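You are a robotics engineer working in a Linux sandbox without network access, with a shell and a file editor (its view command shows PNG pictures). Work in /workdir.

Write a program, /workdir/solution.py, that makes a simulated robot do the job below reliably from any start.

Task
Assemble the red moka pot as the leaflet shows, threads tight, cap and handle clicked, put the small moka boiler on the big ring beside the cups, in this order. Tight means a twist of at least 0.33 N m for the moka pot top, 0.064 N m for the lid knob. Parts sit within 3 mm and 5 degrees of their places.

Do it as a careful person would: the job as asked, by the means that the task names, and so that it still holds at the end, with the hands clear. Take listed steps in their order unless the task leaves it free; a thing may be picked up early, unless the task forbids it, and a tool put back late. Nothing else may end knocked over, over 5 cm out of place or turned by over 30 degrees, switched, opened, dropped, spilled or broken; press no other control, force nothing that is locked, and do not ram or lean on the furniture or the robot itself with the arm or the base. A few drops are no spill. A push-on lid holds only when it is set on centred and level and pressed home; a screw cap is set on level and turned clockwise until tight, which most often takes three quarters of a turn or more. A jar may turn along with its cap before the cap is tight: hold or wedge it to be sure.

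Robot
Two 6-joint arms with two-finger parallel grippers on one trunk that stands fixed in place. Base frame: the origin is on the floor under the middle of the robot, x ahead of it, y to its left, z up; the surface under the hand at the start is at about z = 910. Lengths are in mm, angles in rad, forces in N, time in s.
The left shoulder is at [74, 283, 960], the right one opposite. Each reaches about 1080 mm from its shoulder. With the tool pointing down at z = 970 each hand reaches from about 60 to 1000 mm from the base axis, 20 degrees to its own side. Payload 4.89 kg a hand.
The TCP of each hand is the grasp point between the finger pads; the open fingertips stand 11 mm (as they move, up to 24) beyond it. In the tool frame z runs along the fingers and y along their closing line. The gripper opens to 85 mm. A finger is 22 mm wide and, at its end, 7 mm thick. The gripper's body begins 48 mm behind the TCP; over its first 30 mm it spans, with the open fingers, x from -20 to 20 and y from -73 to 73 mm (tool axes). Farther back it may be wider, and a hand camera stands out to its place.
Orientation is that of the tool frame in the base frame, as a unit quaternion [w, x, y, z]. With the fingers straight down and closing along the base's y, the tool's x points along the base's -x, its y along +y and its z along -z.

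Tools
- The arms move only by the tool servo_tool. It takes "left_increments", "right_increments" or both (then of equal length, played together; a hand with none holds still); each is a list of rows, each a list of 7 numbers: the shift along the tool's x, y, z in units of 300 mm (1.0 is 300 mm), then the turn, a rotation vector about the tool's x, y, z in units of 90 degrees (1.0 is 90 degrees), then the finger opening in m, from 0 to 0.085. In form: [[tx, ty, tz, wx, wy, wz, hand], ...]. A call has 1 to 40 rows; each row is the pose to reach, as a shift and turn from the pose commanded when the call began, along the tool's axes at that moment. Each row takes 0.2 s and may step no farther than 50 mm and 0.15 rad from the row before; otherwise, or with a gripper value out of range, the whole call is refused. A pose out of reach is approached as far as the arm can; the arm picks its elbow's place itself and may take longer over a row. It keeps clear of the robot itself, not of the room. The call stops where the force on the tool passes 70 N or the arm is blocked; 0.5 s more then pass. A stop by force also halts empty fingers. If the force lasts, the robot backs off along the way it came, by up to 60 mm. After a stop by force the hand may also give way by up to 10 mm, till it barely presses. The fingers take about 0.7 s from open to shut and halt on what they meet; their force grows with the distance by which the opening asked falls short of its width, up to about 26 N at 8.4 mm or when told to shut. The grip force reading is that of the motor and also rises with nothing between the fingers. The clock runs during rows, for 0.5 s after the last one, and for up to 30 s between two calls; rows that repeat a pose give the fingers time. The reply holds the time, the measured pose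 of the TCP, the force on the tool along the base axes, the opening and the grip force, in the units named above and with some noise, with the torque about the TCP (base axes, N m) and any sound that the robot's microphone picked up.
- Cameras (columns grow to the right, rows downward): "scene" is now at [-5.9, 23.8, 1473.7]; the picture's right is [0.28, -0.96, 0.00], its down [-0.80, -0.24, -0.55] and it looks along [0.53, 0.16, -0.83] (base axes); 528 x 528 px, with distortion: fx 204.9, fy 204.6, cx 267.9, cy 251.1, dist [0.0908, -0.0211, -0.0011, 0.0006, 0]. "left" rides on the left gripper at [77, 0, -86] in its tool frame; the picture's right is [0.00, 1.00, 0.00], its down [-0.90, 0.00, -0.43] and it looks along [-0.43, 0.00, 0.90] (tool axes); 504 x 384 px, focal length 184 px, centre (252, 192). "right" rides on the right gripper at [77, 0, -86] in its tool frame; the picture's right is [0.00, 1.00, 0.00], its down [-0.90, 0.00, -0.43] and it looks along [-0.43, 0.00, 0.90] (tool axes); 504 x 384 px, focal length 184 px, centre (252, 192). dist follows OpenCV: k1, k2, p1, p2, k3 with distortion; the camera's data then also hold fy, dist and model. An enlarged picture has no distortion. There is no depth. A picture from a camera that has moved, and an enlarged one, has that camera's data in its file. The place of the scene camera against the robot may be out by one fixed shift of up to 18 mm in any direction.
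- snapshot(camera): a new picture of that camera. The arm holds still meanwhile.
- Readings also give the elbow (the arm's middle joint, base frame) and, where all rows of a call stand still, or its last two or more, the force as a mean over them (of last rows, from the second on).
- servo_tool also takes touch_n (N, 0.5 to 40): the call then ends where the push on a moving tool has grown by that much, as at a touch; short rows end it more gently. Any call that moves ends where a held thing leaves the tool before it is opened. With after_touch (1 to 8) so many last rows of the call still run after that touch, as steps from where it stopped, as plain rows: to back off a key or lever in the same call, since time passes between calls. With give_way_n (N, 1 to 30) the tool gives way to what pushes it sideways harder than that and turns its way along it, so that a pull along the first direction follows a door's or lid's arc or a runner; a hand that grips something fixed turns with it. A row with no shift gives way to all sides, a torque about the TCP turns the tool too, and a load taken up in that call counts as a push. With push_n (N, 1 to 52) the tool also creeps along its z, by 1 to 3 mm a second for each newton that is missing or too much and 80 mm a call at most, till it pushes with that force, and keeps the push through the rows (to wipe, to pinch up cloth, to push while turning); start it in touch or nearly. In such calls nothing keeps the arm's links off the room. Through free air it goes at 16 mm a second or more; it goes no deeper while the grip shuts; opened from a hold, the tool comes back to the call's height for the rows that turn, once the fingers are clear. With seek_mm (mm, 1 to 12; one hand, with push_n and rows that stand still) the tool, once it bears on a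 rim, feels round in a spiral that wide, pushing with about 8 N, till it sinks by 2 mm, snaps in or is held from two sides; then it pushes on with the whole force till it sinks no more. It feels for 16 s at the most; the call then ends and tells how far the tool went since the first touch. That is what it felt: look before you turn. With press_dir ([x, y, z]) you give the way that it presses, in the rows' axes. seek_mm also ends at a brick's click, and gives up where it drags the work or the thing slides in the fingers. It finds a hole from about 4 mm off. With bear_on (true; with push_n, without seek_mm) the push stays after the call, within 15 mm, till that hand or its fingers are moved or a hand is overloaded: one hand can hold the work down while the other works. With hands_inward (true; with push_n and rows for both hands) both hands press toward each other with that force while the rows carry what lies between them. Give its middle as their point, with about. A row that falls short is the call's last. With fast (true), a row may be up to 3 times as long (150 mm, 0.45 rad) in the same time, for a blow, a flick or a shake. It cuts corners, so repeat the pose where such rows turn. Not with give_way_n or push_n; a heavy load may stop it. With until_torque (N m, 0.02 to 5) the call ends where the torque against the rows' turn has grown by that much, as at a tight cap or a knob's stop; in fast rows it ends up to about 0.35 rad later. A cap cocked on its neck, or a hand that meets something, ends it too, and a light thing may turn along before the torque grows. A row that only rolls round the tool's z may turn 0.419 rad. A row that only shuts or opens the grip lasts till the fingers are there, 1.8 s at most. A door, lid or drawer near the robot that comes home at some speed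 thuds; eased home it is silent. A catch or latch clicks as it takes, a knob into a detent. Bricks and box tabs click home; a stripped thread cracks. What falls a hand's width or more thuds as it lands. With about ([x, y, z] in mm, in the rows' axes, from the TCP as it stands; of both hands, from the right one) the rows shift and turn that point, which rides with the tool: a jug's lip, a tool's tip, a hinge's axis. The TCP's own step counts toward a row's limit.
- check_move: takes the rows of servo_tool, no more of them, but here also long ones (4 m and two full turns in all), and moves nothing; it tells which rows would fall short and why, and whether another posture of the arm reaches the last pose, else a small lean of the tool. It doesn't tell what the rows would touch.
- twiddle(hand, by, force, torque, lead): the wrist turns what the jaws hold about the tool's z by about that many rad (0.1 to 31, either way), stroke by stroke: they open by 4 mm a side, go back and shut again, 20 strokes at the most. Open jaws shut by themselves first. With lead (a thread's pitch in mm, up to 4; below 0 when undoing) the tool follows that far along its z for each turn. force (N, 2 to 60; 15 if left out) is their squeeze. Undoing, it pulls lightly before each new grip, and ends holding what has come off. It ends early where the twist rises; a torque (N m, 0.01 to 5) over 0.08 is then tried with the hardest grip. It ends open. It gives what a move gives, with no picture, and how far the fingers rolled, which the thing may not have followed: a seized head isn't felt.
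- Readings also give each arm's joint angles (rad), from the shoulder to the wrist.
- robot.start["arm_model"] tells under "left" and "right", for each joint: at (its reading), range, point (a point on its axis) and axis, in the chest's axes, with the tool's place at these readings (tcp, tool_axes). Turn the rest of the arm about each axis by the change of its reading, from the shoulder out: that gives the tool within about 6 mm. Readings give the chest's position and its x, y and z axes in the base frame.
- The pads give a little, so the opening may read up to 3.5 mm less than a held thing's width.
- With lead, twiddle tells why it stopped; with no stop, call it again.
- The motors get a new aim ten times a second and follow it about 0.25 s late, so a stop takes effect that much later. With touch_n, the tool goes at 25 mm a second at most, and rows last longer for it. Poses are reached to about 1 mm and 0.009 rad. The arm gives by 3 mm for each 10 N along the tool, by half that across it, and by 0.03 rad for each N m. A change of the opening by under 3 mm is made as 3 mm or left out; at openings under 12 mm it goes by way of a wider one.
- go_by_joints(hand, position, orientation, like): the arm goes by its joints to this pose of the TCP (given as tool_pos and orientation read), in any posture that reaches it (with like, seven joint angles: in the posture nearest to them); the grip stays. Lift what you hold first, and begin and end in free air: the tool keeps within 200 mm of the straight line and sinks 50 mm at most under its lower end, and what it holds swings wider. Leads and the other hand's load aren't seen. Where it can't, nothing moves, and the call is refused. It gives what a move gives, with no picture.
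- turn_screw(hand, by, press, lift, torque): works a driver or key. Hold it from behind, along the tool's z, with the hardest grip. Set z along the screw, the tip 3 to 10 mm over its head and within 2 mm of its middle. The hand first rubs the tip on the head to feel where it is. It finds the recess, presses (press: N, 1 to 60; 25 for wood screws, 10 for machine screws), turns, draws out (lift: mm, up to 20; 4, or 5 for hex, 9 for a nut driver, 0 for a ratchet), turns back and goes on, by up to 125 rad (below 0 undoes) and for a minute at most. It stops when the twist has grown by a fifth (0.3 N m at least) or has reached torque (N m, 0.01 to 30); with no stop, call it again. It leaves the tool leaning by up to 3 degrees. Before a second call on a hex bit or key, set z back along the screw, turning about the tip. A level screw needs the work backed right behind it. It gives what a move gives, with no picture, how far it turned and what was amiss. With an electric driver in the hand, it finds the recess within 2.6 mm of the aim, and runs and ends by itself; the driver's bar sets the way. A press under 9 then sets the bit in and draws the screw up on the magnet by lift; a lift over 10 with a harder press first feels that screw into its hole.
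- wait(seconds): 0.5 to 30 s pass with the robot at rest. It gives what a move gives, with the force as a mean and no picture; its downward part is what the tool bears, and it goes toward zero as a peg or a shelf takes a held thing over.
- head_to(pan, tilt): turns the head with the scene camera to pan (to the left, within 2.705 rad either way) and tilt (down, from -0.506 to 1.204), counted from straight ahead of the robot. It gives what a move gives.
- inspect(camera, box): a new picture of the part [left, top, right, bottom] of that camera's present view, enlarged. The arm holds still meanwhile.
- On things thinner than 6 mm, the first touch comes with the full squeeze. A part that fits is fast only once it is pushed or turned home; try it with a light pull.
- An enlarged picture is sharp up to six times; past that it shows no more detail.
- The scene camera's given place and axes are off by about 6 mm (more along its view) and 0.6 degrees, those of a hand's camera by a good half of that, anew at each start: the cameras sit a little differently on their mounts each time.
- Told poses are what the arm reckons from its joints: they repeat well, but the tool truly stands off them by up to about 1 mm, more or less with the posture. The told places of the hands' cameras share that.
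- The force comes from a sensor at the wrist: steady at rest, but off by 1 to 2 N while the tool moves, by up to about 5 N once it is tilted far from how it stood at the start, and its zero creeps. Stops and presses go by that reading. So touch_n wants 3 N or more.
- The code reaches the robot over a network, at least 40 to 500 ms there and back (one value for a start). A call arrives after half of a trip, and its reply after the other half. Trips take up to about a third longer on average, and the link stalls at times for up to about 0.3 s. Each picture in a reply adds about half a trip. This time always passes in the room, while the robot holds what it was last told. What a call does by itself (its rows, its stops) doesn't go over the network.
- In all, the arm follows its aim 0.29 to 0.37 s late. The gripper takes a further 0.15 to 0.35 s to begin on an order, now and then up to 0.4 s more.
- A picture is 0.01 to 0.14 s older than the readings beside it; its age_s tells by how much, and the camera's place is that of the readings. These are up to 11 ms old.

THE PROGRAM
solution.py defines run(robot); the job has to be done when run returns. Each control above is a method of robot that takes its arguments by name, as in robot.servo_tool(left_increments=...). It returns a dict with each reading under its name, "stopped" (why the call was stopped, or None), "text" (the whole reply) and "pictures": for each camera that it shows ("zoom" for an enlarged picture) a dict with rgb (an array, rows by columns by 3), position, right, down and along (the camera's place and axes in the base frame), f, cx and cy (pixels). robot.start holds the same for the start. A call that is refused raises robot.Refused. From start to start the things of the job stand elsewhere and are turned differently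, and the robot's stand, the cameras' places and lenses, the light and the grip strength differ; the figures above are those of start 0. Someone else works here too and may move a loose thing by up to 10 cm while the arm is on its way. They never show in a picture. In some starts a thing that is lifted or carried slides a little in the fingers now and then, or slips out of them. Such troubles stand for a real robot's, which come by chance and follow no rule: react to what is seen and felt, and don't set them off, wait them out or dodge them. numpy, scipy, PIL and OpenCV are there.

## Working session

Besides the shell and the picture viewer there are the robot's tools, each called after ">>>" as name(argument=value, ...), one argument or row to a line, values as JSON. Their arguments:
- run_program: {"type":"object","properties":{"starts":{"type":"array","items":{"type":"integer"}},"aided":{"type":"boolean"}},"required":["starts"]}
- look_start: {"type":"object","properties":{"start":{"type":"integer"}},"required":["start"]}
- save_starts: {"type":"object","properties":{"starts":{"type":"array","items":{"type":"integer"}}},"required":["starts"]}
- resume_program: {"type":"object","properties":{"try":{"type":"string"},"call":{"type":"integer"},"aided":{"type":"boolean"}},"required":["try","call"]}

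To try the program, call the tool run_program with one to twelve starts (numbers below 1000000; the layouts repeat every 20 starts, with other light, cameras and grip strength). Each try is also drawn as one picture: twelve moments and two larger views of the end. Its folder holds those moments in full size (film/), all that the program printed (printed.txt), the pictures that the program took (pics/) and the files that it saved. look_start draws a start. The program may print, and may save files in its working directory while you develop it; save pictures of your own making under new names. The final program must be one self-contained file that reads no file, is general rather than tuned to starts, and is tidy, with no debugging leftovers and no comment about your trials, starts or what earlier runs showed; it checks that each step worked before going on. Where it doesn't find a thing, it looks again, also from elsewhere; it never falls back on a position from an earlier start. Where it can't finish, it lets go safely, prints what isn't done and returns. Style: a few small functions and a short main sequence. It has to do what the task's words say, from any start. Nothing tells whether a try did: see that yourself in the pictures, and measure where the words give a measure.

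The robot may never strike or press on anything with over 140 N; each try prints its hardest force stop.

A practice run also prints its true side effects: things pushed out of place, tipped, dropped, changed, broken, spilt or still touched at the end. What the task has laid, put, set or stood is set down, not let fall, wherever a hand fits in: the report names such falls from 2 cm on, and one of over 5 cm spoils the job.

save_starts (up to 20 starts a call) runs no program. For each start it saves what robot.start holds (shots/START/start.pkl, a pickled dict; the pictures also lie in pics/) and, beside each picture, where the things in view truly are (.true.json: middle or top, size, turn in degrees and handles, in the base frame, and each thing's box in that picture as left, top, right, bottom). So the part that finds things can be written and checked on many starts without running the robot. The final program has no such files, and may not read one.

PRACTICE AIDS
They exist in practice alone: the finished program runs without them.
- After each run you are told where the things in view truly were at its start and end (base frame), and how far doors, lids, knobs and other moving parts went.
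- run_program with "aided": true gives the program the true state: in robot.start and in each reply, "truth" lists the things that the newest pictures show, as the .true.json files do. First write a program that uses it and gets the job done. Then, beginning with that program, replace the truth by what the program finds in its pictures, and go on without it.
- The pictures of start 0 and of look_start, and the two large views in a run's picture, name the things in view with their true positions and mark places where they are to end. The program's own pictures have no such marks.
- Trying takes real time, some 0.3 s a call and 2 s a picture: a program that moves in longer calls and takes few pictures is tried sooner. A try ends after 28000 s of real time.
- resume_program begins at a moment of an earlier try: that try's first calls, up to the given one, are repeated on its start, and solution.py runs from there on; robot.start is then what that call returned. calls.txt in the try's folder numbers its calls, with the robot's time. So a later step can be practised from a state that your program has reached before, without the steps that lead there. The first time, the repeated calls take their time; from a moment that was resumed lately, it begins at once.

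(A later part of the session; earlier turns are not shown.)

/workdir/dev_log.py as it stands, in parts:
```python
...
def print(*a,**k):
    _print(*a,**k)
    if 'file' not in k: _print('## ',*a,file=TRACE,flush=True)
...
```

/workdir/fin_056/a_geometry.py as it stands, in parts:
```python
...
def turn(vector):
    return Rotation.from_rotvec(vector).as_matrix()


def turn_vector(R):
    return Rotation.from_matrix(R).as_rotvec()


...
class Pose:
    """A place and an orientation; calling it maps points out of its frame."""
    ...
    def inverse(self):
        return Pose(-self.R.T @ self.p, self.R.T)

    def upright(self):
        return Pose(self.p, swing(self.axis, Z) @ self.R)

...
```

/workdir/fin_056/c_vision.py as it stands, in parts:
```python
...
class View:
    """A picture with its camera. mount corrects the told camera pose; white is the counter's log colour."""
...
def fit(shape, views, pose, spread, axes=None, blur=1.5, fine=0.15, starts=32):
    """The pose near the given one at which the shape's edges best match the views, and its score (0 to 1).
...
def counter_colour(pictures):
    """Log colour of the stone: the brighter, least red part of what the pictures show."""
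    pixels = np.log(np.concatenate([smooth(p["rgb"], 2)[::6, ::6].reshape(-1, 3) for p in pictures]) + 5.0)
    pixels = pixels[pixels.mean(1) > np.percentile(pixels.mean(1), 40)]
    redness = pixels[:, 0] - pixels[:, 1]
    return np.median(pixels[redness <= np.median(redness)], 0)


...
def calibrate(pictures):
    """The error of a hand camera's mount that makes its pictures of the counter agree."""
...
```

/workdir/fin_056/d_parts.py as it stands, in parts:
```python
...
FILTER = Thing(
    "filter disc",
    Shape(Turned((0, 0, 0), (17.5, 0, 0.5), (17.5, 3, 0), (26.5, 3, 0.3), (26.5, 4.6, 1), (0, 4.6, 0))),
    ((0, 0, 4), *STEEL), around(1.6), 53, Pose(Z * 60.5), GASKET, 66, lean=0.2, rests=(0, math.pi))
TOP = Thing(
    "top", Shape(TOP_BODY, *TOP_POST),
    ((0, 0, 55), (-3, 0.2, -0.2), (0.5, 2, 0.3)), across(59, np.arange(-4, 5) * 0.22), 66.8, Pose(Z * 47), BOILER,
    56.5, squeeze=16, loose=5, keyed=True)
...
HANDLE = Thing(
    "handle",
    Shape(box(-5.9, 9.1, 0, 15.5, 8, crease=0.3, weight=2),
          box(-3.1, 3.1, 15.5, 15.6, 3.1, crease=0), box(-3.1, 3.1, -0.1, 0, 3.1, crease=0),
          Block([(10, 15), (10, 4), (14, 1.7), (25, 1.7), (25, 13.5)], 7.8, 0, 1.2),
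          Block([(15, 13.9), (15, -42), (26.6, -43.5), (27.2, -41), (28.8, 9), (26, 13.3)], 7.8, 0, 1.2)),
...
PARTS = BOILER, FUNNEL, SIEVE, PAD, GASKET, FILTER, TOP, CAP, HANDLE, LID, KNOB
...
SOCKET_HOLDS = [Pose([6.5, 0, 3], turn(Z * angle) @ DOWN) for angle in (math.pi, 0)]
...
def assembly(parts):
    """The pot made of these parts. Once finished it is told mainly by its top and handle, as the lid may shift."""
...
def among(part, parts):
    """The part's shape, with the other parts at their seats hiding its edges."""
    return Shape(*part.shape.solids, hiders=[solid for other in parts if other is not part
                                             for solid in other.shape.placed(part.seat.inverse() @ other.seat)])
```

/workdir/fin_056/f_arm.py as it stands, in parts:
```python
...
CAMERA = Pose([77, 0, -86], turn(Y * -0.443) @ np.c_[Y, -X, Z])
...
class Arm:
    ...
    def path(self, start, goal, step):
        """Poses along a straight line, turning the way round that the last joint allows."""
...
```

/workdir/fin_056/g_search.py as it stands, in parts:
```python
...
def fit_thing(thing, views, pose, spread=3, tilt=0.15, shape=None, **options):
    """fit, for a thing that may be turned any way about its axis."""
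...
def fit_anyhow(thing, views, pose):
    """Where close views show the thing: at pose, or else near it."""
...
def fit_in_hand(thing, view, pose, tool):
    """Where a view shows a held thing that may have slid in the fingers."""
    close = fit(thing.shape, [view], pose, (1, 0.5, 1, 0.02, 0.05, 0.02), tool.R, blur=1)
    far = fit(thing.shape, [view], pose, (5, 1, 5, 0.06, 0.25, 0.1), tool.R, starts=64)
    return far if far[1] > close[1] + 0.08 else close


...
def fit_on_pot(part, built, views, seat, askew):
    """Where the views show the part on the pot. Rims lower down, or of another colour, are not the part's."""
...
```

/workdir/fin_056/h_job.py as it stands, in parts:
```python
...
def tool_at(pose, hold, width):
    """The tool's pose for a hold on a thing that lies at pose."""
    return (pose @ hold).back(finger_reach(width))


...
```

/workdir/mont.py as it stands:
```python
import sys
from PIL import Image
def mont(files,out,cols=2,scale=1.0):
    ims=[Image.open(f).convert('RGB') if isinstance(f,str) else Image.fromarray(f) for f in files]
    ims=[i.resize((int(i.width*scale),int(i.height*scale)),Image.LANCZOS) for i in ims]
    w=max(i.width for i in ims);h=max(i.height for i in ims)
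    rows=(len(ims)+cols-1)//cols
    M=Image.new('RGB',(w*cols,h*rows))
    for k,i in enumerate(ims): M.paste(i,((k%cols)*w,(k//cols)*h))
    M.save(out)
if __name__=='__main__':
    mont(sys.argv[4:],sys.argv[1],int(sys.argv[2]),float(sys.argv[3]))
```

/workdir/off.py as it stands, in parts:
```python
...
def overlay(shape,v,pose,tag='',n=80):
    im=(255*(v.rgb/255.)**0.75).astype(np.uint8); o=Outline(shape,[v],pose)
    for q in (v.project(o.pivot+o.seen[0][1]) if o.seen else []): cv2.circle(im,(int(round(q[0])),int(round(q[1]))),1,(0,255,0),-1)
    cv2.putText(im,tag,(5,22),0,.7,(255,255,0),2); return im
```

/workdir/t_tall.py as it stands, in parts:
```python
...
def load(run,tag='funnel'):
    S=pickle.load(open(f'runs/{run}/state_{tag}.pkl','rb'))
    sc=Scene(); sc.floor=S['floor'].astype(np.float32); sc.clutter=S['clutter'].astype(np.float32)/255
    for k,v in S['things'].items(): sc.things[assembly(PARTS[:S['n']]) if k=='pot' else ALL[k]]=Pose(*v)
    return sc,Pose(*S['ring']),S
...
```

View /workdir/pics/m1.png

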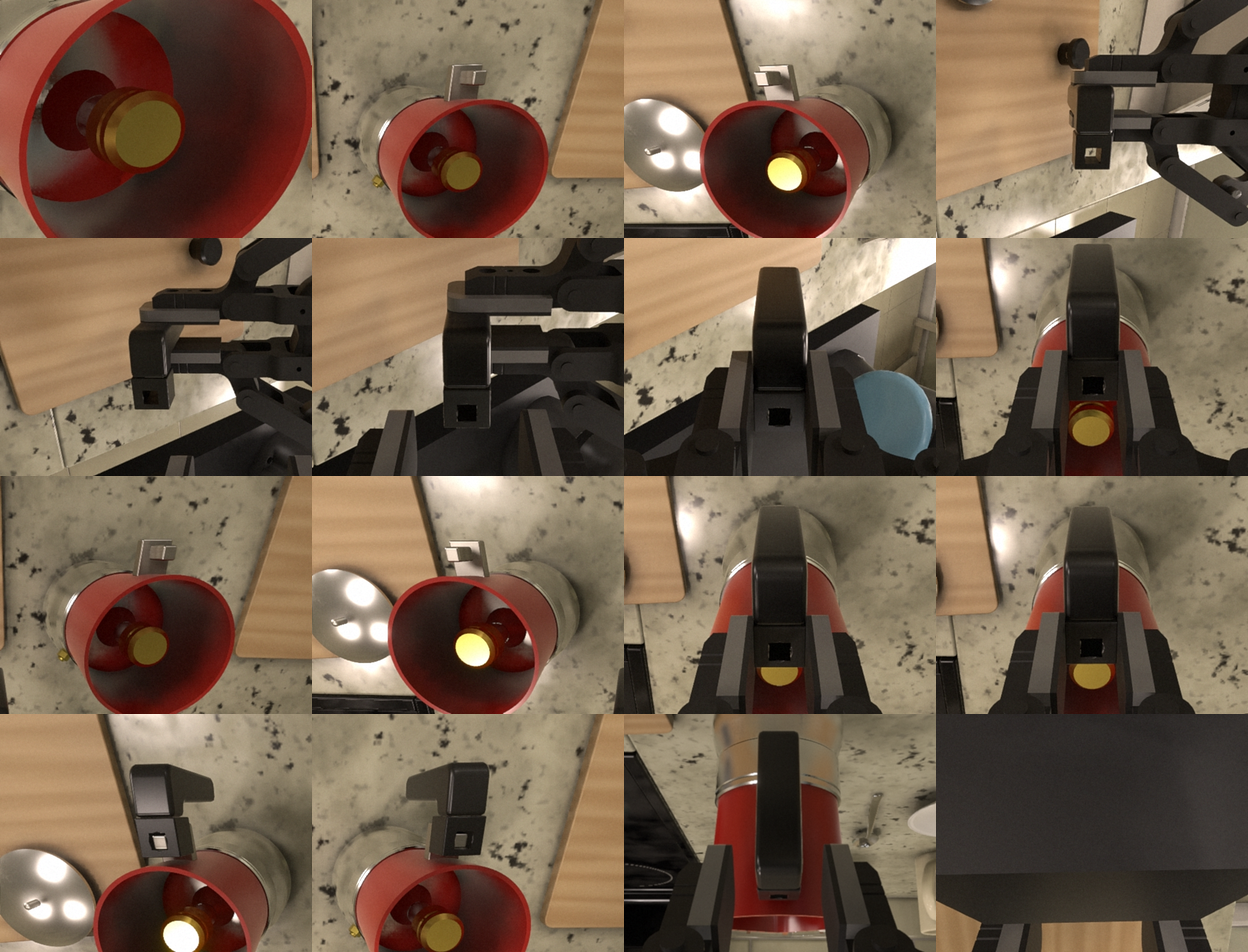

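```bash
cd /workdir && cat off.py | head -60; ls runs/057_start200/pics/*.png | head -30 | xargs -n1 basename | tr '\n' ' '; cat runs/057_start200/pics/00[0-9]*zoom.json | head -3
```

```text
import glob,pickle,sys,json
from PIL import Image
from mont import mont
exec('\n'.join(open(f).read() for f in sorted(glob.glob('/workdir/fin/[a-y]_*.py'))))
np.set_printoptions(precision=2,suppress=True,linewidth=200)
BY={p.name:p for p in PARTS}
def mkview(d,files):
    v=View.__new__(View); v.eye,v.axes,v.f,v.centre,v.white=d['eye'],d['axes'],d['f'],d['centre'],d['white']
    v.hand=d['hand'] and (Pose(*d['hand'][:2]),d['hand'][2]); v.rgb=np.array(Image.open(files[d['n']]).convert('RGB')); return v
def entries(pattern,kind=None,name=None):
    for run in sorted(glob.glob('/workdir/runs/'+pattern)):
        if not glob.glob(run+'/log.pkl'): continue
        files=sorted(glob.glob(run+'/pics/*_zoom.png'),key=lambda f:int(f.split('/')[-1].split('_')[0]))
        for e in pickle.load(open(run+'/log.pkl','rb')):
            if kind in (None,e['kind']) and name in (None,e['name']):
                e['V']=[mkview(d,files) for d in e['views']]; e['pose']=Pose(e['p'],e['R']); e['run']=run.split('/')[-1]; yield e
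def overlay(shape,v,pose,tag='',n=80):
    im=(255*(v.rgb/255.)**0.75).astype(np.uint8); o=Outline(shape,[v],pose)
    for q in (v.project(o.pivot+o.seen[0][1]) if o.seen else []): cv2.circle(im,(int(round(q[0])),int(round(q[1]))),1,(0,255,0),-1)
    cv2.putText(im,tag,(5,22),0,.7,(255,255,0),2); return im
000_left.png 000_right.png 000_scene.png 006_zoom.png 008_zoom.png 011_zoom.png 013_zoom.png 016_zoom.png 018_zoom.png 021_zoom.png 023_zoom.png 026_zoom.png 028_zoom.png 030_zoom.png 033_zoom.png 037_zoom.png 039_zoom.png 042_zoom.png 044_zoom.png 047_zoom.png 049_zoom.png 052_zoom.png 054_zoom.png 057_zoom.png 059_zoom.png 062_zoom.png 064_zoom.png 067_zoom.png 069_zoom.png 071_zoom.png {"position": [344.2, -399.8, 1365.9], "right": [0.0019, 1.0, -0.0004], "down": [0.9027, -0.0015, 0.4303], "along": [0.4303, -0.0012, -0.9027], "f": 327.2, "cx": 252.0, "cy": 340.7, "age_s": 0.037}{"position": [484.3, -419.3, 1366.1], "right": [0.0017, 1.0, -0.0007], "down": [0.9029, -0.0012, 0.4299], "along": [0.4299, -0.0014, -0.9029], "f": 327.2, "cx": 252.0, "cy": 340.7, "age_s": 0.022}
```

```bash
cd /workdir && export OMP_NUM_THREADS=1 OPENBLAS_NUM_THREADS=1 && cat > plain.py <<'E'
from off import *
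import os
class Run:
    def __init__(s,run):
        s.d='/workdir/runs/'+run+'/pics/'; s.ns=sorted(int(f.split('/')[-1].split('_')[0]) for f in glob.glob(s.d+'*_zoom.png'))
        c='/workdir/runs/'+run+'/cal.pkl'
        if not os.path.exists(c):
            pickle.dump({k:(calibrate(p),counter_colour(p)) for k,p in (('r',[s.pic(n) for n in s.ns[:12]]),('l',[s.pic(n) for n in s.ns[12:24]]))},open(c,'wb'))
        s.cal=pickle.load(open(c,'rb'))
    def pic(s,n):
        j=json.load(open(s.d+'%03d_zoom.json'%n)); j={k:np.array(v) if isinstance(v,list) else v for k,v in j.items()}
        j['rgb']=np.array(Image.open(s.d+'%03d_zoom.png'%n).convert('RGB')); return j
    def view(s,n,side,opening):
        p=s.pic(n); R=Rotation.from_matrix(np.c_[p['right'],p['down'],p['along']]).as_matrix()
        tool=Pose(p['position'],R)@CAMERA.inverse()
        return View(p,*s.cal[side],(tool,opening))
def show(q): return f"{q.p.round(1)} tilt {math.degrees(q.tilt):.1f} yaw {math.degrees(math.atan2(q.R[1,0],q.R[0,0])):.1f}"
E
cat > t_200.py <<'E'
from plain import *
r=Run('057_start200'); print(r.cal)
built=list(PARTS[:8]); pot=assembly(built); ims=[]
for a,b in (405,407),(472,474),(507,509),(748,750):
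    V=[r.view(n,'l',16) for n in (a,b)]
    q,s=fit_anyhow(pot,V,Pose([510,80,910],turn(Z*math.pi))); 
    host,s2=fit(among(TOP,built),V,q.upright()@TOP.seat,(1,1,0,0,0,.03),blur=1)
    seat=host@TOP.seat.inverse()@HANDLE.seat
    print(a,show(q),round(s,2),show(host),round(s2,2),'seat',show(seat))
    if a==472: ims+=[overlay(TOP.shape,v,host) for v in V]
for n in 440,443,478,512,546,580,614,648,682,718,753:
    v=r.view(n,'l',16); tool=v.hand[0]
    pose=tool@tool_at(Pose(),SOCKET_HOLDS[0],16).inverse()
    q,s=fit_in_hand(HANDLE,v,pose,tool); i=tool.inverse()@q
    print(n,'tool',tool.p.round(1),show(q),round(s,2),'inside',i.p.round(1),np.degrees(turn_vector(i.R@(tool.inverse()@pose).R.T)).round(1))
    if n in (440,443,478,753): ims.append(overlay(HANDLE.shape,v,q,str(n)))
for a,b in (779,781),(783,785):
    V=[r.view(n,'l',23) for n in (a,b)]
    q,s=fit_on_pot(HANDLE,built,V,seat,False); print(a,q and show(q),s)
    if a==779: ims+=[overlay(HANDLE.shape,v,q) for v in V]
mont(ims,'pics/m1.png',3,1)
E
python3 t_200.py
```

```text
{'r': (array([-0.34,  2.39, -6.75,  0.  ,  0.  ,  0.  ]), array([5.06, 4.98, 4.8 ])), 'l': (array([-0.33, -1.71, -6.43,  0.  ,  0.  ,  0.  ]), array([5.09, 5.  , 4.8 ]))}
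405 [513.2  79.6 909.9] tilt 0.1 yaw -178.3 0.46 [512.9  79.8 956.9] tilt 0.0 yaw -178.4 0.49 seat [ 472.4   78.6 1016.2] tilt 0.0 yaw -178.4
472 [513.1  79.5 909.8] tilt 0.2 yaw -178.5 0.47 [512.9  79.9 956.8] tilt 0.0 yaw -178.8 0.51 seat [ 472.4   79.1 1016.1] tilt 0.0 yaw -178.8
507 [513.1  79.6 910.1] tilt 0.2 yaw -178.5 0.47 [512.8  79.8 957.1] tilt 0.0 yaw -178.4 0.51 seat [ 472.3   78.7 1016.4] tilt 0.0 yaw -178.4
748 [510.7  80.1 910.1] tilt 0.2 yaw -178.9 0.47 [510.5  80.4 957.1] tilt 0.0 yaw -178.9 0.5 seat [ 470.    79.6 1016.4] tilt 0.0 yaw -178.9
440 tool [ 421.3    0.1 1068.7] [ 414.7  -20.3 1049.5] tilt 46.9 yaw -0.4 0.46 inside [-6.5 -0.1 28. ] [-0.1 -1.   0.1]
443 tool [ 466.3   79.4 1080.8] [ 466.8   79.1 1044.8] tilt 2.2 yaw -177.9 0.53 inside [-1.1 -0.1 36. ] [-0.1  1.2 -0.1]
478 tool [ 470.5   79.3 1089.2] [ 472.    79.1 1053.5] tilt 0.7 yaw -178.8 0.6 inside [-0.9 -0.1 35.8] [-0.1  0.4 -0.1]
512 tool [ 471.6   79.  1089. ] [ 472.9   78.8 1053. ] tilt 0.1 yaw -178.3 0.56 inside [-1.  -0.1 36. ] [-0.1  0.5 -0.2]
546 tool [ 470.4   78.  1088.7] [ 471.9   77.9 1052.7] tilt 0.4 yaw -178.8 0.59 inside [-1.  -0.1 35.9] [-0.1  0.4 -0.1]
580 tool [ 471.5   78.8 1088.6] [ 472.7   78.8 1052.8] tilt 0.2 yaw -178.6 0.56 inside [-0.9 -0.  35.8] [-0.1  0.5 -0.4]
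614 tool [ 471.3   80.  1088.9] [ 472.4   79.9 1053.1] tilt 0.2 yaw -179.3 0.57 inside [-0.8 -0.1 35.9] [-0.1  0.6 -0.2]
648 tool [ 469.7   79.1 1088.3] [ 471.6   78.8 1052. ] tilt 2.2 yaw -179.2 0.56 inside [-1.4 -0.1 36.3] [-0.1 -1.3 -0.2]
682 tool [ 470.1   79.6 1088.8] [ 470.6   79.5 1052.7] tilt 0.4 yaw -179.0 0.56 inside [-1.3 -0.1 36.1] [-0.1 -1.6 -0.3]
718 tool [ 469.6   79.8 1089.4] [ 469.9   79.6 1053.2] tilt 0.1 yaw -179.1 0.59 inside [-1.3 -0.1 36.1] [-0.2 -1.6 -0.2]
753 tool [ 469.6   79.6 1089. ] [ 470.    79.4 1053. ] tilt 0.3 yaw -179.1 0.58 inside [-1.2 -0.  36. ] [-0.2 -1.7 -0.3]
779 [ 469.4   79.6 1016.8] tilt 4.2 yaw -179.1 0.44590348133711255
783 [ 469.4   79.9 1016.2] tilt 3.7 yaw -178.7 0.47422477753846093
```

View /workdir/pics/m1.png

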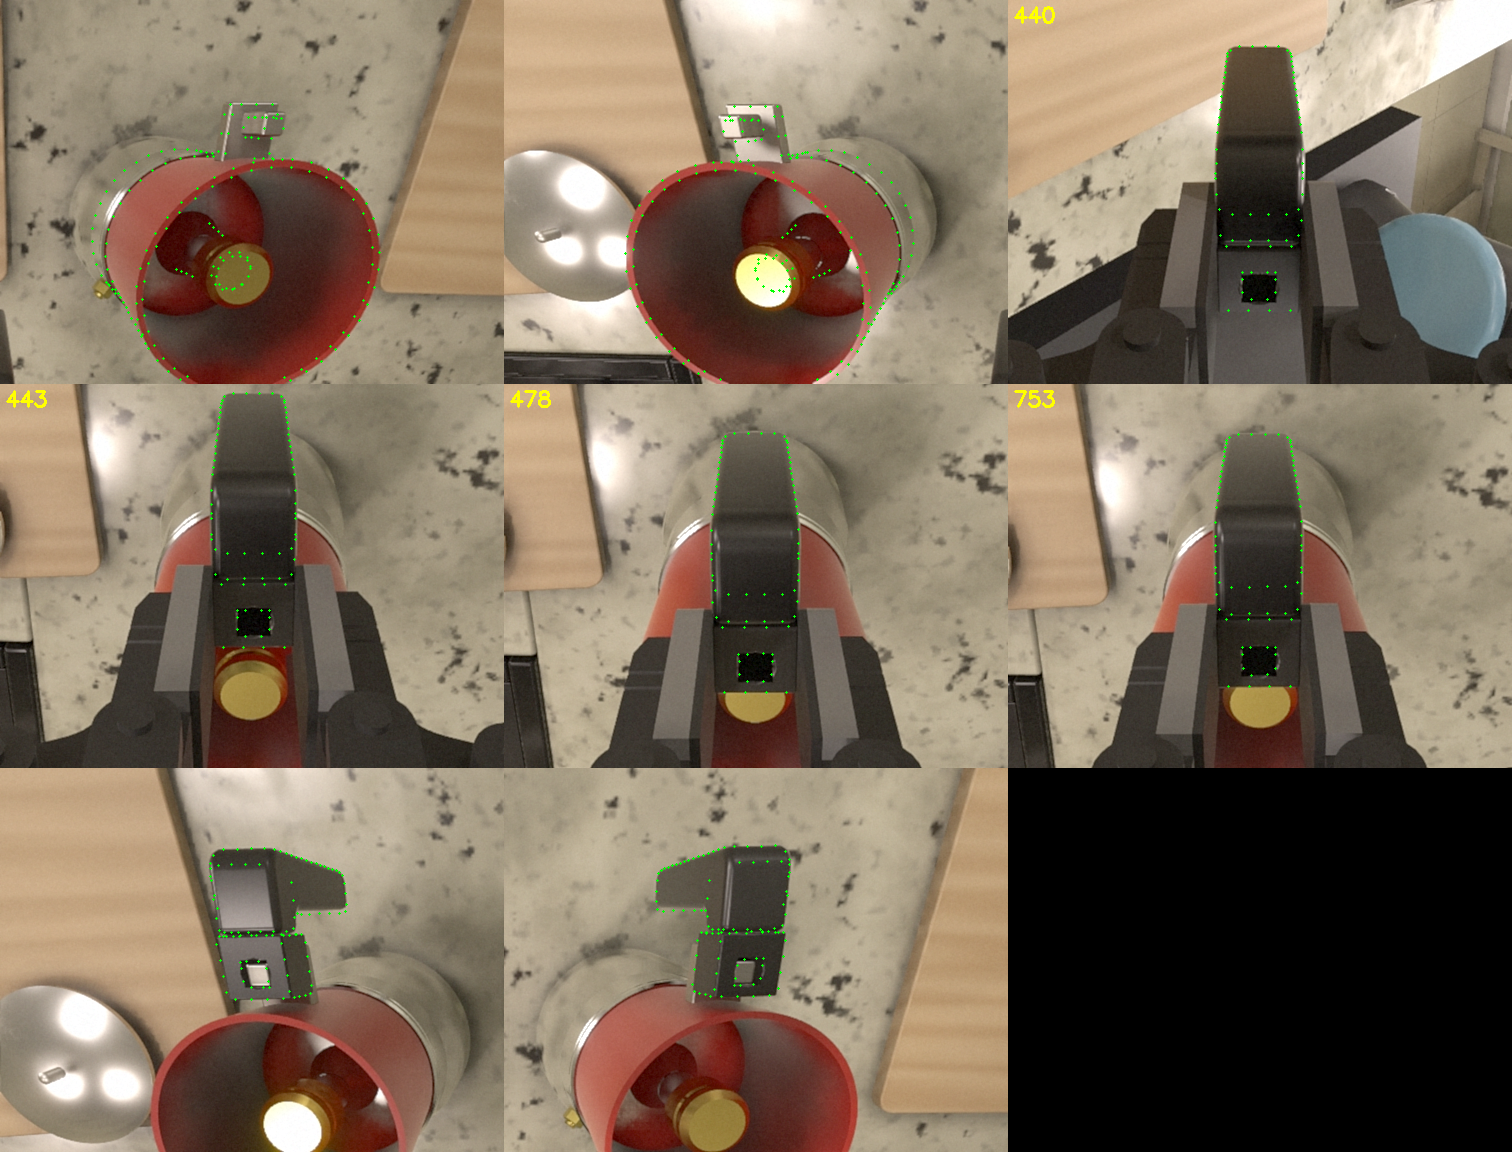

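```bash
cd /workdir && export OMP_NUM_THREADS=1 OPENBLAS_NUM_THREADS=1 && for s in 202 203; do echo $s; ls runs/057_start$s/pics/*zoom.png | tail -n +25 | xargs -n1 basename | sed 's/_zoom.png//' | tr '\n' ' '; echo; done; python3 - <<'E'
from plain import *
r=Run('057_start203')
ns=r.ns[24:]
ims=[]
for n in ns:
    im=r.pic(n)['rgb'].copy(); cv2.putText(im,str(n),(5,50),0,1.8,(255,255,0),4); ims.append(im)
print(len(ims))
mont(ims,'pics/m1.png',14,0.27)
E
```

```text
202
067 069 071 074 076 083 087 098 101 103 105 107 110 112 119 122 134 136 138 140 142 145 147 154 157 168 170 172 174 177 179 181 188 191 201 203 205 207 209 212 214 220 224 234 236 239 241 243 246 249 256 259 270 272 351 353 356 358 360 362 364 370 374 384 386 396 398 400 402 405 407 410 421 423 425 433 436 465 467 469 498 500 502 521 523 534 536 539 542 544 546 548 555 558 569 571 573 575 578 580 582 588 591 601 603 676 678 681 683 685 688 692 698 712 720 722 724 726 
203
069 071 073 076 078 086 092 094 096 099 102 104 106 109 111 113 116 122 126 137 140 142 144 146 148 151 157 161 172 174 176 178 180 183 185 191 195 206 208 210 212 214 217 219 225 229 238 240 243 245 247 249 251 258 263 265 267 269 271 274 276 278 280 282 285 295 297 299 302 304 310 315 318 320 322 324 333 335 337 345 347 350 358 360 363 366 368 370 373 379 383 393 395 477 479 483 485 487 489 491 497 500 526 528 537 539 541 543 546 548 550 562 564 566 574 576 586 588 600 602 604 606 608 610 612 618 622 632 634 636 638 640 642 645 651 654 664 666 738 740 743 745 747 751 754 760 773 779 782 784 786 
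151
```

View /workdir/pics/m1.png

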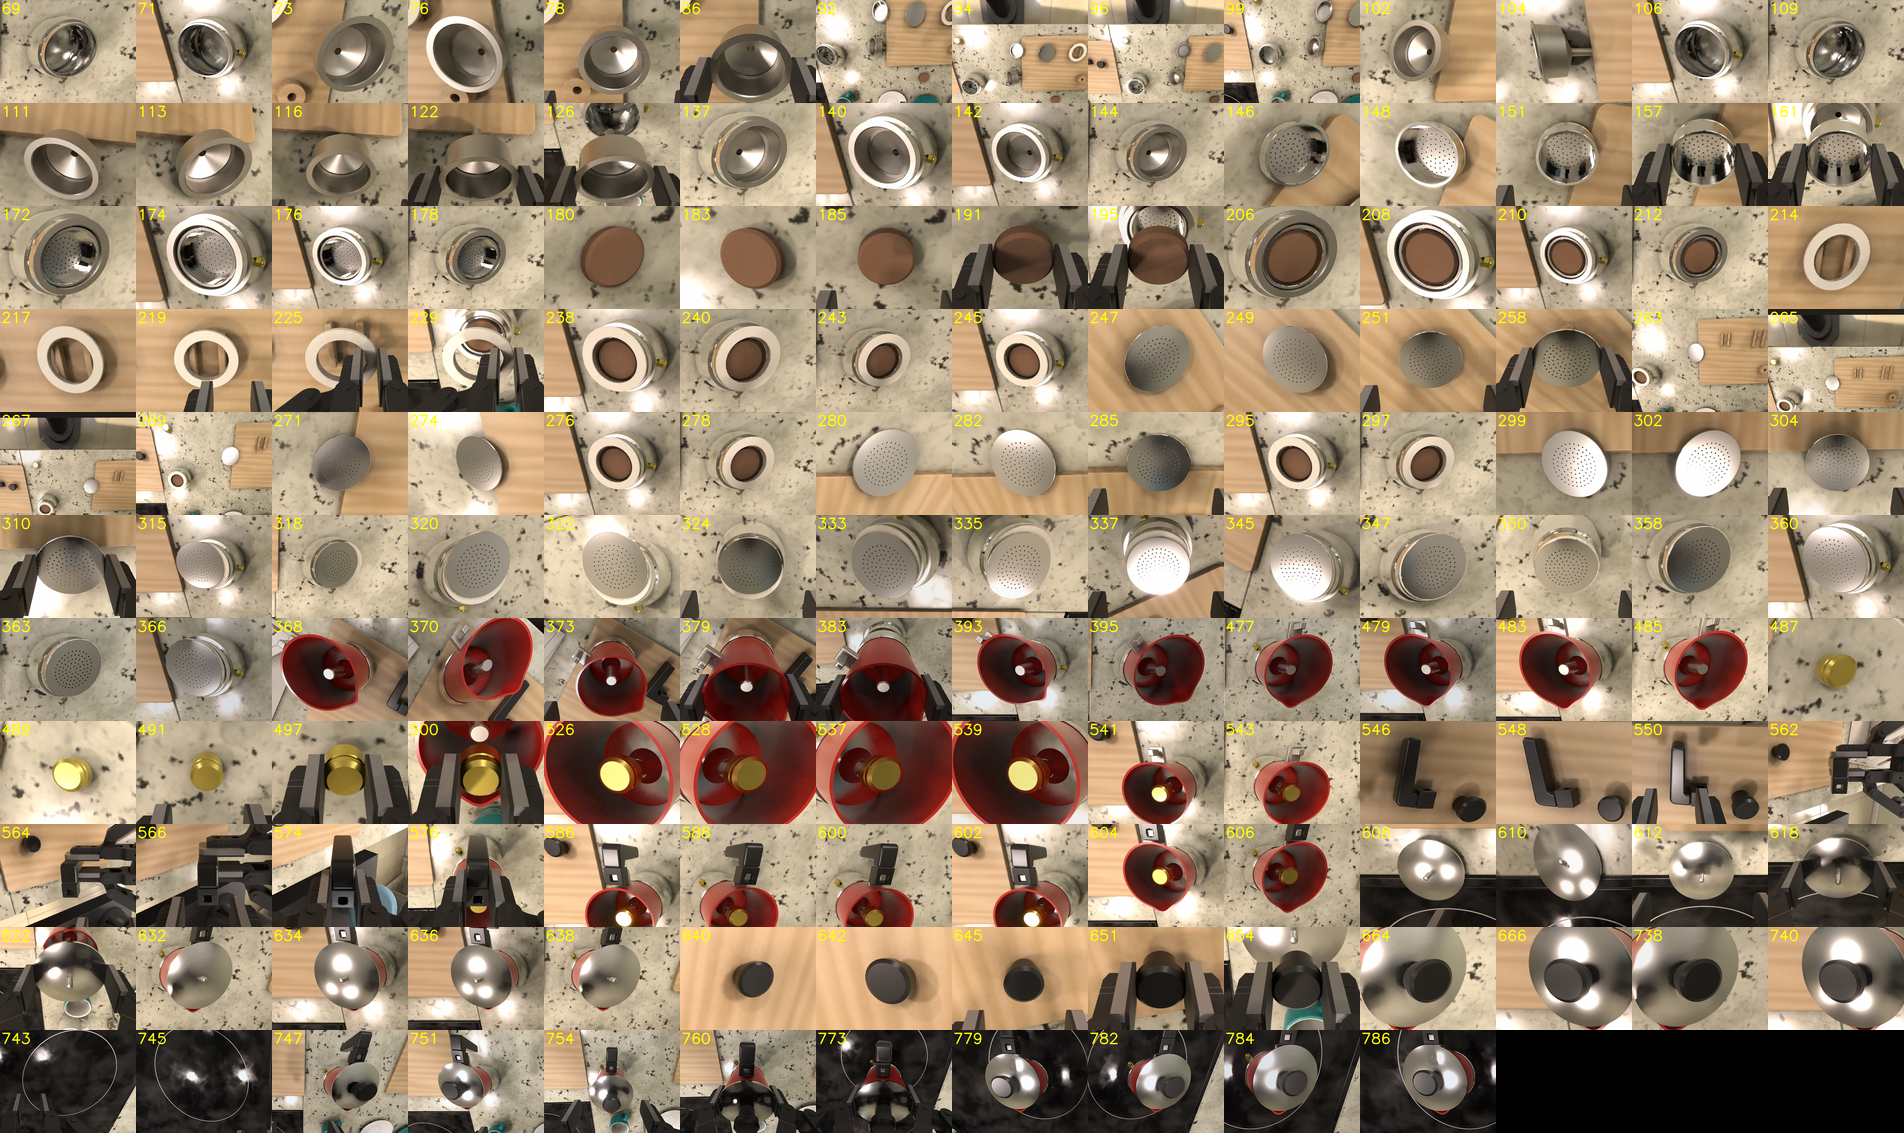

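```bash
cd /workdir && export OMP_NUM_THREADS=1 OPENBLAS_NUM_THREADS=1 && cat > t_203.py <<'E'
from plain import *
r=Run('057_start203')
built=list(PARTS[:5]); pot=assembly(built); ims=[]
V=[r.view(n,'l',65) for n in (295,297)]
q,s=fit_anyhow(pot,V,Pose([486,10,910])); print(show(q),s); seat=q.upright()@FILTER.seat
V=[r.view(n,'l',43) for n in (315,318)]
p,s=fit_on_pot(FILTER,built,V,seat,True); print('askew',show(p),s,p.axis)
for ns in (320,322,324),(333,335,337),(345,347,350):
    V=[r.view(n,'l',65) for n in ns]
    p,s=fit_anyhow(FILTER,V[:2],p); print(ns,show(p),round(s,2),p.axis)
    p,s=fit_thing(FILTER,V,p); print(ns,show(p),round(s,2),p.axis,'tool',V[2].hand[0].p,V[2].hand[0].axis,V[2].hand[0].R[:,1])
    ims+=[overlay(FILTER.shape,v,p) for v in V]
r=Run('057_start202')
for n in 433,436,469,502:
    v=r.view(n,'l',16); tool=v.hand[0]
    pose=tool@tool_at(Pose(),SOCKET_HOLDS[0],16).inverse()
    q,s=fit_in_hand(HANDLE,v,pose,tool); i=tool.inverse()@q
    print(n,'tool',tool.p.round(1),show(q),round(s,2),'inside',i.p.round(1),np.degrees(turn_vector(i.R@(tool.inverse()@pose).R.T)).round(1))
    if n!=469: ims.append(overlay(HANDLE.shape,v,q,str(n)))
built=list(PARTS[:8]); pot=assembly(built)
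for a,b in (400,402),(465,467),(498,500):
    V=[r.view(n,'l',16) for n in (a,b)]
    q,s=fit_anyhow(pot,V,Pose([513,126,910],turn(Z*math.pi))); 
    host,s2=fit(among(TOP,built),V,q.upright()@TOP.seat,(1,1,0,0,0,.03),blur=1)
    seat=host@TOP.seat.inverse()@HANDLE.seat
    print(a,show(q),round(s,2),show(host),round(s2,2),'seat',show(seat))
for a,b in (521,523),(534,536):
    V=[r.view(n,'l',23) for n in (a,b)]
    q,s=fit_on_pot(HANDLE,built,V,seat,False); print(a,q and show(q),s)
mont(ims,'pics/m1.png',3,0.9)
E
python3 t_203.py
```

```text
[485.6   7.3 909. ] tilt 0.9 yaw -0.0 0.5066785801819844
askew [484.1   1.5 972.2] tilt 7.4 yaw -0.1 0.5583382990378858 [0.04 0.12 0.99]
(320, 322, 324) [483.7   0.6 972. ] tilt 6.3 yaw 0.1 0.61 [0.01 0.11 0.99]
(320, 322, 324) [483.7   0.6 972.1] tilt 5.6 yaw 0.1 0.6 [0.01 0.1  1.  ] tool [ 485.29    8.63 1043.42] [-0.01 -0.11 -0.99] [-0.97  0.26 -0.02]
(333, 335, 337) [481.8   1.5 971.8] tilt 4.7 yaw 0.1 0.48 [0.02 0.08 1.  ]
(333, 335, 337) [481.8   1.3 971.7] tilt 4.7 yaw 0.1 0.46 [0.02 0.08 1.  ] tool [ 483.21    6.73 1043.74] [-0.02 -0.08 -1.  ] [ 0.87 -0.5   0.02]
(345, 347, 350) [479.9   5.3 968.9] tilt 2.4 yaw 0.1 0.55 [-0.03 -0.03  1.  ]
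(345, 347, 350) [479.9   5.4 969. ] tilt 1.1 yaw 0.2 0.51 [-0.02 -0.    1.  ] tool [ 478.24    3.5  1040.14] [ 0.04  0.03 -1.  ] [-0.5   0.87  0.  ]
433 tool [ 424.9   46.8 1067.6] [ 435.4   27.  1047.6] tilt 48.0 yaw 175.9 0.25 inside [-10.8   0.6  28. ] [ 1.3  6.  -0.4]
436 tool [ 469.   126.3 1079.1] [ 460.5  125.4 1052.7] tilt 7.8 yaw 1.5 0.3 inside [-9.2  0.6 26.2] [0.7 6.2 0.5]
469 tool [ 469.8  127.2 1080. ] [ 461.1  126.5 1053.5] tilt 7.6 yaw 0.1 0.28 inside [-9.4  0.6 26.3] [0.5 6.1 0.5]
502 tool [ 469.2  127.  1079.8] [ 460.5  126.3 1053.2] tilt 7.6 yaw 0.2 0.32 inside [-9.4  0.6 26.4] [0.7 6.2 0.4]
400 [517.3 127.2 909.4] tilt 0.1 yaw -179.2 0.5 [517.1 127.1 956.4] tilt 0.0 yaw -178.3 0.53 seat [ 476.6  125.9 1015.7] tilt 0.0 yaw -178.3
465 [517.4 127.1 909.2] tilt 0.5 yaw -179.5 0.47 [517.4 126.1 956.2] tilt 0.0 yaw -179.6 0.47 seat [ 476.9  125.9 1015.5] tilt 0.0 yaw -179.6
498 [517.9 127.4 909.4] tilt 0.6 yaw -179.3 0.47 [517.5 126.2 956.4] tilt 0.0 yaw -179.4 0.45 seat [ 477.   125.8 1015.7] tilt 0.0 yaw -179.4
521 [ 477.2  126.6 1017.1] tilt 0.4 yaw -179.7 0.42335869326110764
534 [ 477.5  126.5 1016.1] tilt 0.5 yaw -179.3 0.4278544070432024
```

View /workdir/pics/m1.png

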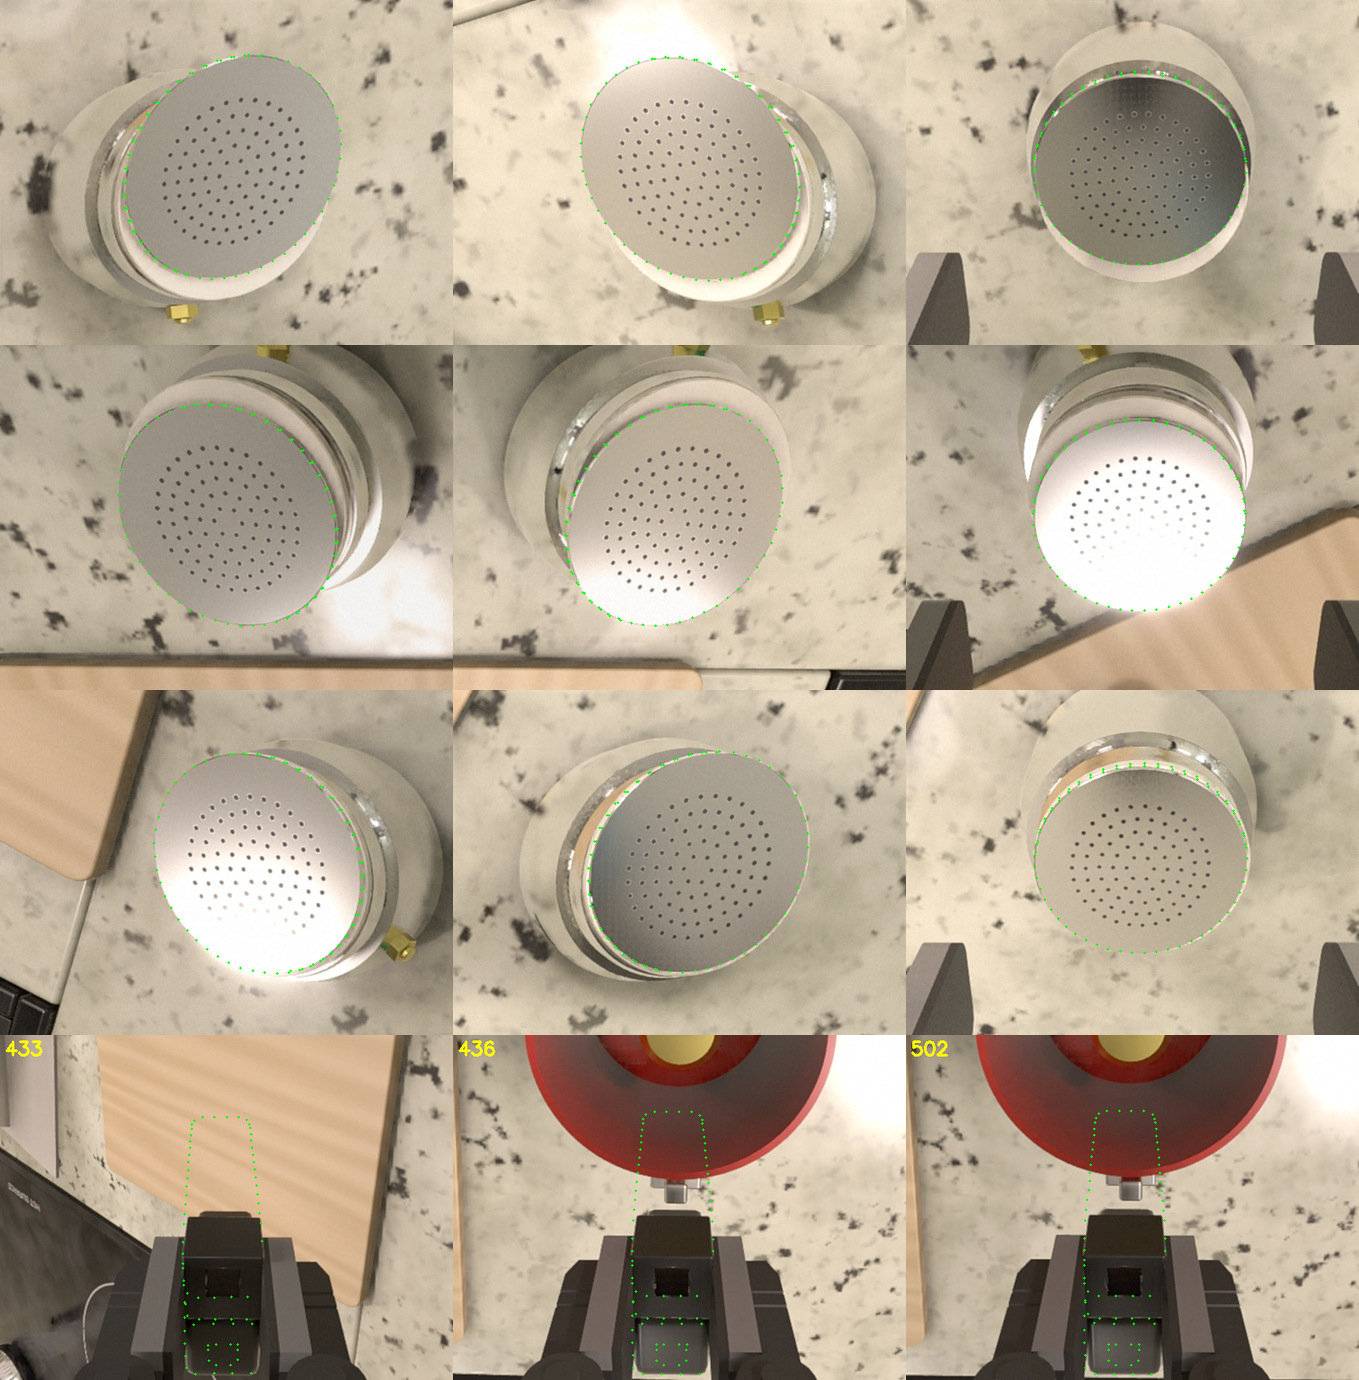

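```bash
cd /workdir && export OMP_NUM_THREADS=1 OPENBLAS_NUM_THREADS=1 && cat > t_202.py <<'E'
from plain import *
r=Run('057_start202'); ims=[]
for n in 421,423,425:
    v=r.view(n,'l',30); print(n,v.hand[0].p,v.hand[0].axis); ims.append(v.rgb)
pose=None
for n in 433,436,469,502:
    v=r.view(n,'l',16); tool=v.hand[0]
    nom=tool@tool_at(Pose(),SOCKET_HOLDS[1],16).inverse()
    pose=nom if pose is None else tool@i
    q,s=fit_in_hand(HANDLE,v,pose,tool); i=tool.inverse()@q
    print(n,'tool',tool.p.round(1),np.degrees(tool.axis),show(q),round(s,2),'inside',i.p.round(1),np.degrees(turn_vector(i.R@(tool.inverse()@nom).R.T)).round(1))
    ims.append(overlay(HANDLE.shape,v,q,str(n)))
mont(ims,'pics/m1.png',4,0.9)
E
python3 t_202.py; grep -c . runs/05[2]*/trace.txt >/dev/null; for f in runs/04[5-9]*/trace.txt runs/05[0-6]*/trace.txt; do a=$(awk '/> hand_over/{f=1} f&&/> put_in/{exit} f' $f | grep "check_hold handle" | tail -1 | sed 's/.*handle \([0-9.]*\) .*yaw \([-0-9]*\) true.*/\1 yaw \2/'); n=$(awk '/> put_in .* handle/{f=1} f&&/release handle/{exit} f' $f | grep -c "STOP\|stopped"); j=$(awk '/> put_in .* handle/{f=1} f&&/release handle/{exit} f' $f | grep " J6" | tail -1 | sed 's/.*J6 \([-0-9.]*\).*/\1/'); echo "$f $a touches $n J6 $j"; done
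```

```text
421 [ 476.04   74.11 1139.72] [-0.01 -0.7  -0.72]
423 [ 436.57  123.93 1090.86] [-0.01 -0.7  -0.72]
425 [ 426.21   71.5  1093.91] [-0.01 -0.7  -0.72]
433 tool [ 424.9   46.8 1067.6] [ -0.48 -41.36 -39.65] [ 417.8   28.  1048.2] tilt 46.4 yaw 1.1 0.57 inside [ 6.8  1.  27. ] [ 0.2 -1.7  0.2]
436 tool [ 469.   126.3 1079.1] [  1.56  -0.19 -57.27] [ 476.2  125.5 1051.7] tilt 0.2 yaw -178.3 0.51 inside [ 6.4  1.  27.6] [ 0.1 -1.4  0.2]
469 tool [ 469.8  127.2 1080. ] [  1.48   0.14 -57.28] [ 476.8  126.4 1052.5] tilt 0.3 yaw -179.5 0.52 inside [ 6.4  0.9 27.8] [ 0.2 -1.5  0.1]
502 tool [ 469.2  127.  1079.8] [  1.41  -0.16 -57.28] [ 477.4  126.  1054.1] tilt 0.4 yaw -179.5 0.52 inside [ 7.5  1.  25.9] [ 0.4 -1.8  0.1]
runs/045_start100/trace.txt 0.46 yaw 0 touches 1 J6 0.442
runs/045_start101/trace.txt 0.60 yaw -2 touches 1 J6 0.583
runs/045_start102/trace.txt 0.53 yaw 0 touches 1 J6 0.346
runs/045_start103/trace.txt 0.55 yaw -2 touches 1 J6 0.599
runs/045_start104/trace.txt 0.53 yaw -0 touches 3 J6 0.555
runs/045_start105/trace.txt 0.57 yaw -0 touches 1 J6 0.681
runs/045_start106/trace.txt 0.54 yaw -0 touches 1 J6 0.426
runs/045_start107/trace.txt 0.53 yaw -1 touches 3 J6 0.483
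runs/045_start108/trace.txt 0.55 yaw 0 touches 2 J6 0.616
runs/045_start109/trace.txt 0.50 yaw 1 touches 5 J6 -2.897
runs/045_start110/trace.txt 0.57 yaw 1 touches 1 J6 0.45
runs/045_start111/trace.txt 0.62 yaw 0 touches 1 J6 0.454
runs/047_start112/trace.txt 0.60 yaw -0 touches 1 J6 0.532
runs/047_start113/trace.txt 0.51 yaw 0 touches 1 J6 0.276
runs/047_start114/trace.txt 0.52 yaw 0 touches 1 J6 0.503
runs/047_start115/trace.txt 0.61 yaw 0 touches 4 J6 0.648
runs/047_start116/trace.txt 0.61 yaw 1 touches 1 J6 0.66
runs/047_start117/trace.txt 0.59 yaw -0 touches 1 J6 0.457
runs/047_start118/trace.txt 0.50 yaw 0 touches 3 J6 -2.822
runs/047_start119/trace.txt  touches 0 J6 
runs/047_start124/trace.txt 0.59 yaw -1 touches 1 J6 0.567
runs/047_start125/trace.txt 0.57 yaw 1 touches 1 J6 0.637
runs/047_start129/trace.txt 0.56 yaw 0 touches 3 J6 -2.904
runs/047_start136/trace.txt 0.56 yaw -2 touches 1 J6 0.663
runs/048_start125/trace.txt  touches 0 J6 
runs/049_start125/trace.txt  touches 0 J6 
runs/050_start119/trace.txt 0.59 yaw -0 touches 1 J6 0.524
runs/051_start125/trace.txt  touches 0 J6 
runs/052_start140/trace.txt 0.45 yaw -2 touches 1 J6 0.447
runs/052_start141/trace.txt 0.60 yaw 0 touches 1 J6 0.607
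runs/052_start142/trace.txt 0.44 yaw -0 touches 3 J6 0.339
runs/052_start143/trace.txt 0.52 yaw -2 touches 1 J6 0.578
runs/052_start144/trace.txt 0.57 yaw -1 touches 1 J6 0.579
runs/052_start145/trace.txt 0.62 yaw 0 touches 1 J6 0.639
runs/052_start152/trace.txt 0.61 yaw -1 touches 1 J6 0.539
runs/052_start153/trace.txt  touches 0 J6 
runs/052_start154/trace.txt 0.56 yaw -0 touches 3 J6 0.513
runs/052_start155/trace.txt 0.59 yaw 1 touches 1 J6 0.637
runs/052_start157/trace.txt 0.59 yaw 0 touches 1 J6 0.426
runs/052_start159/trace.txt 0.58 yaw -0 touches 1 J6 0.517
runs/053_start153/trace.txt 0.52 yaw -1 touches 1 J6 0.613
runs/054_start153/trace.txt 0.52 yaw -1 touches 1 J6 0.278
runs/055_start153/trace.txt 0.54 yaw -1 touches 1 J6 0.284
runs/056_start153/trace.txt 0.53 yaw 90 touches 1 J6 0.271
```

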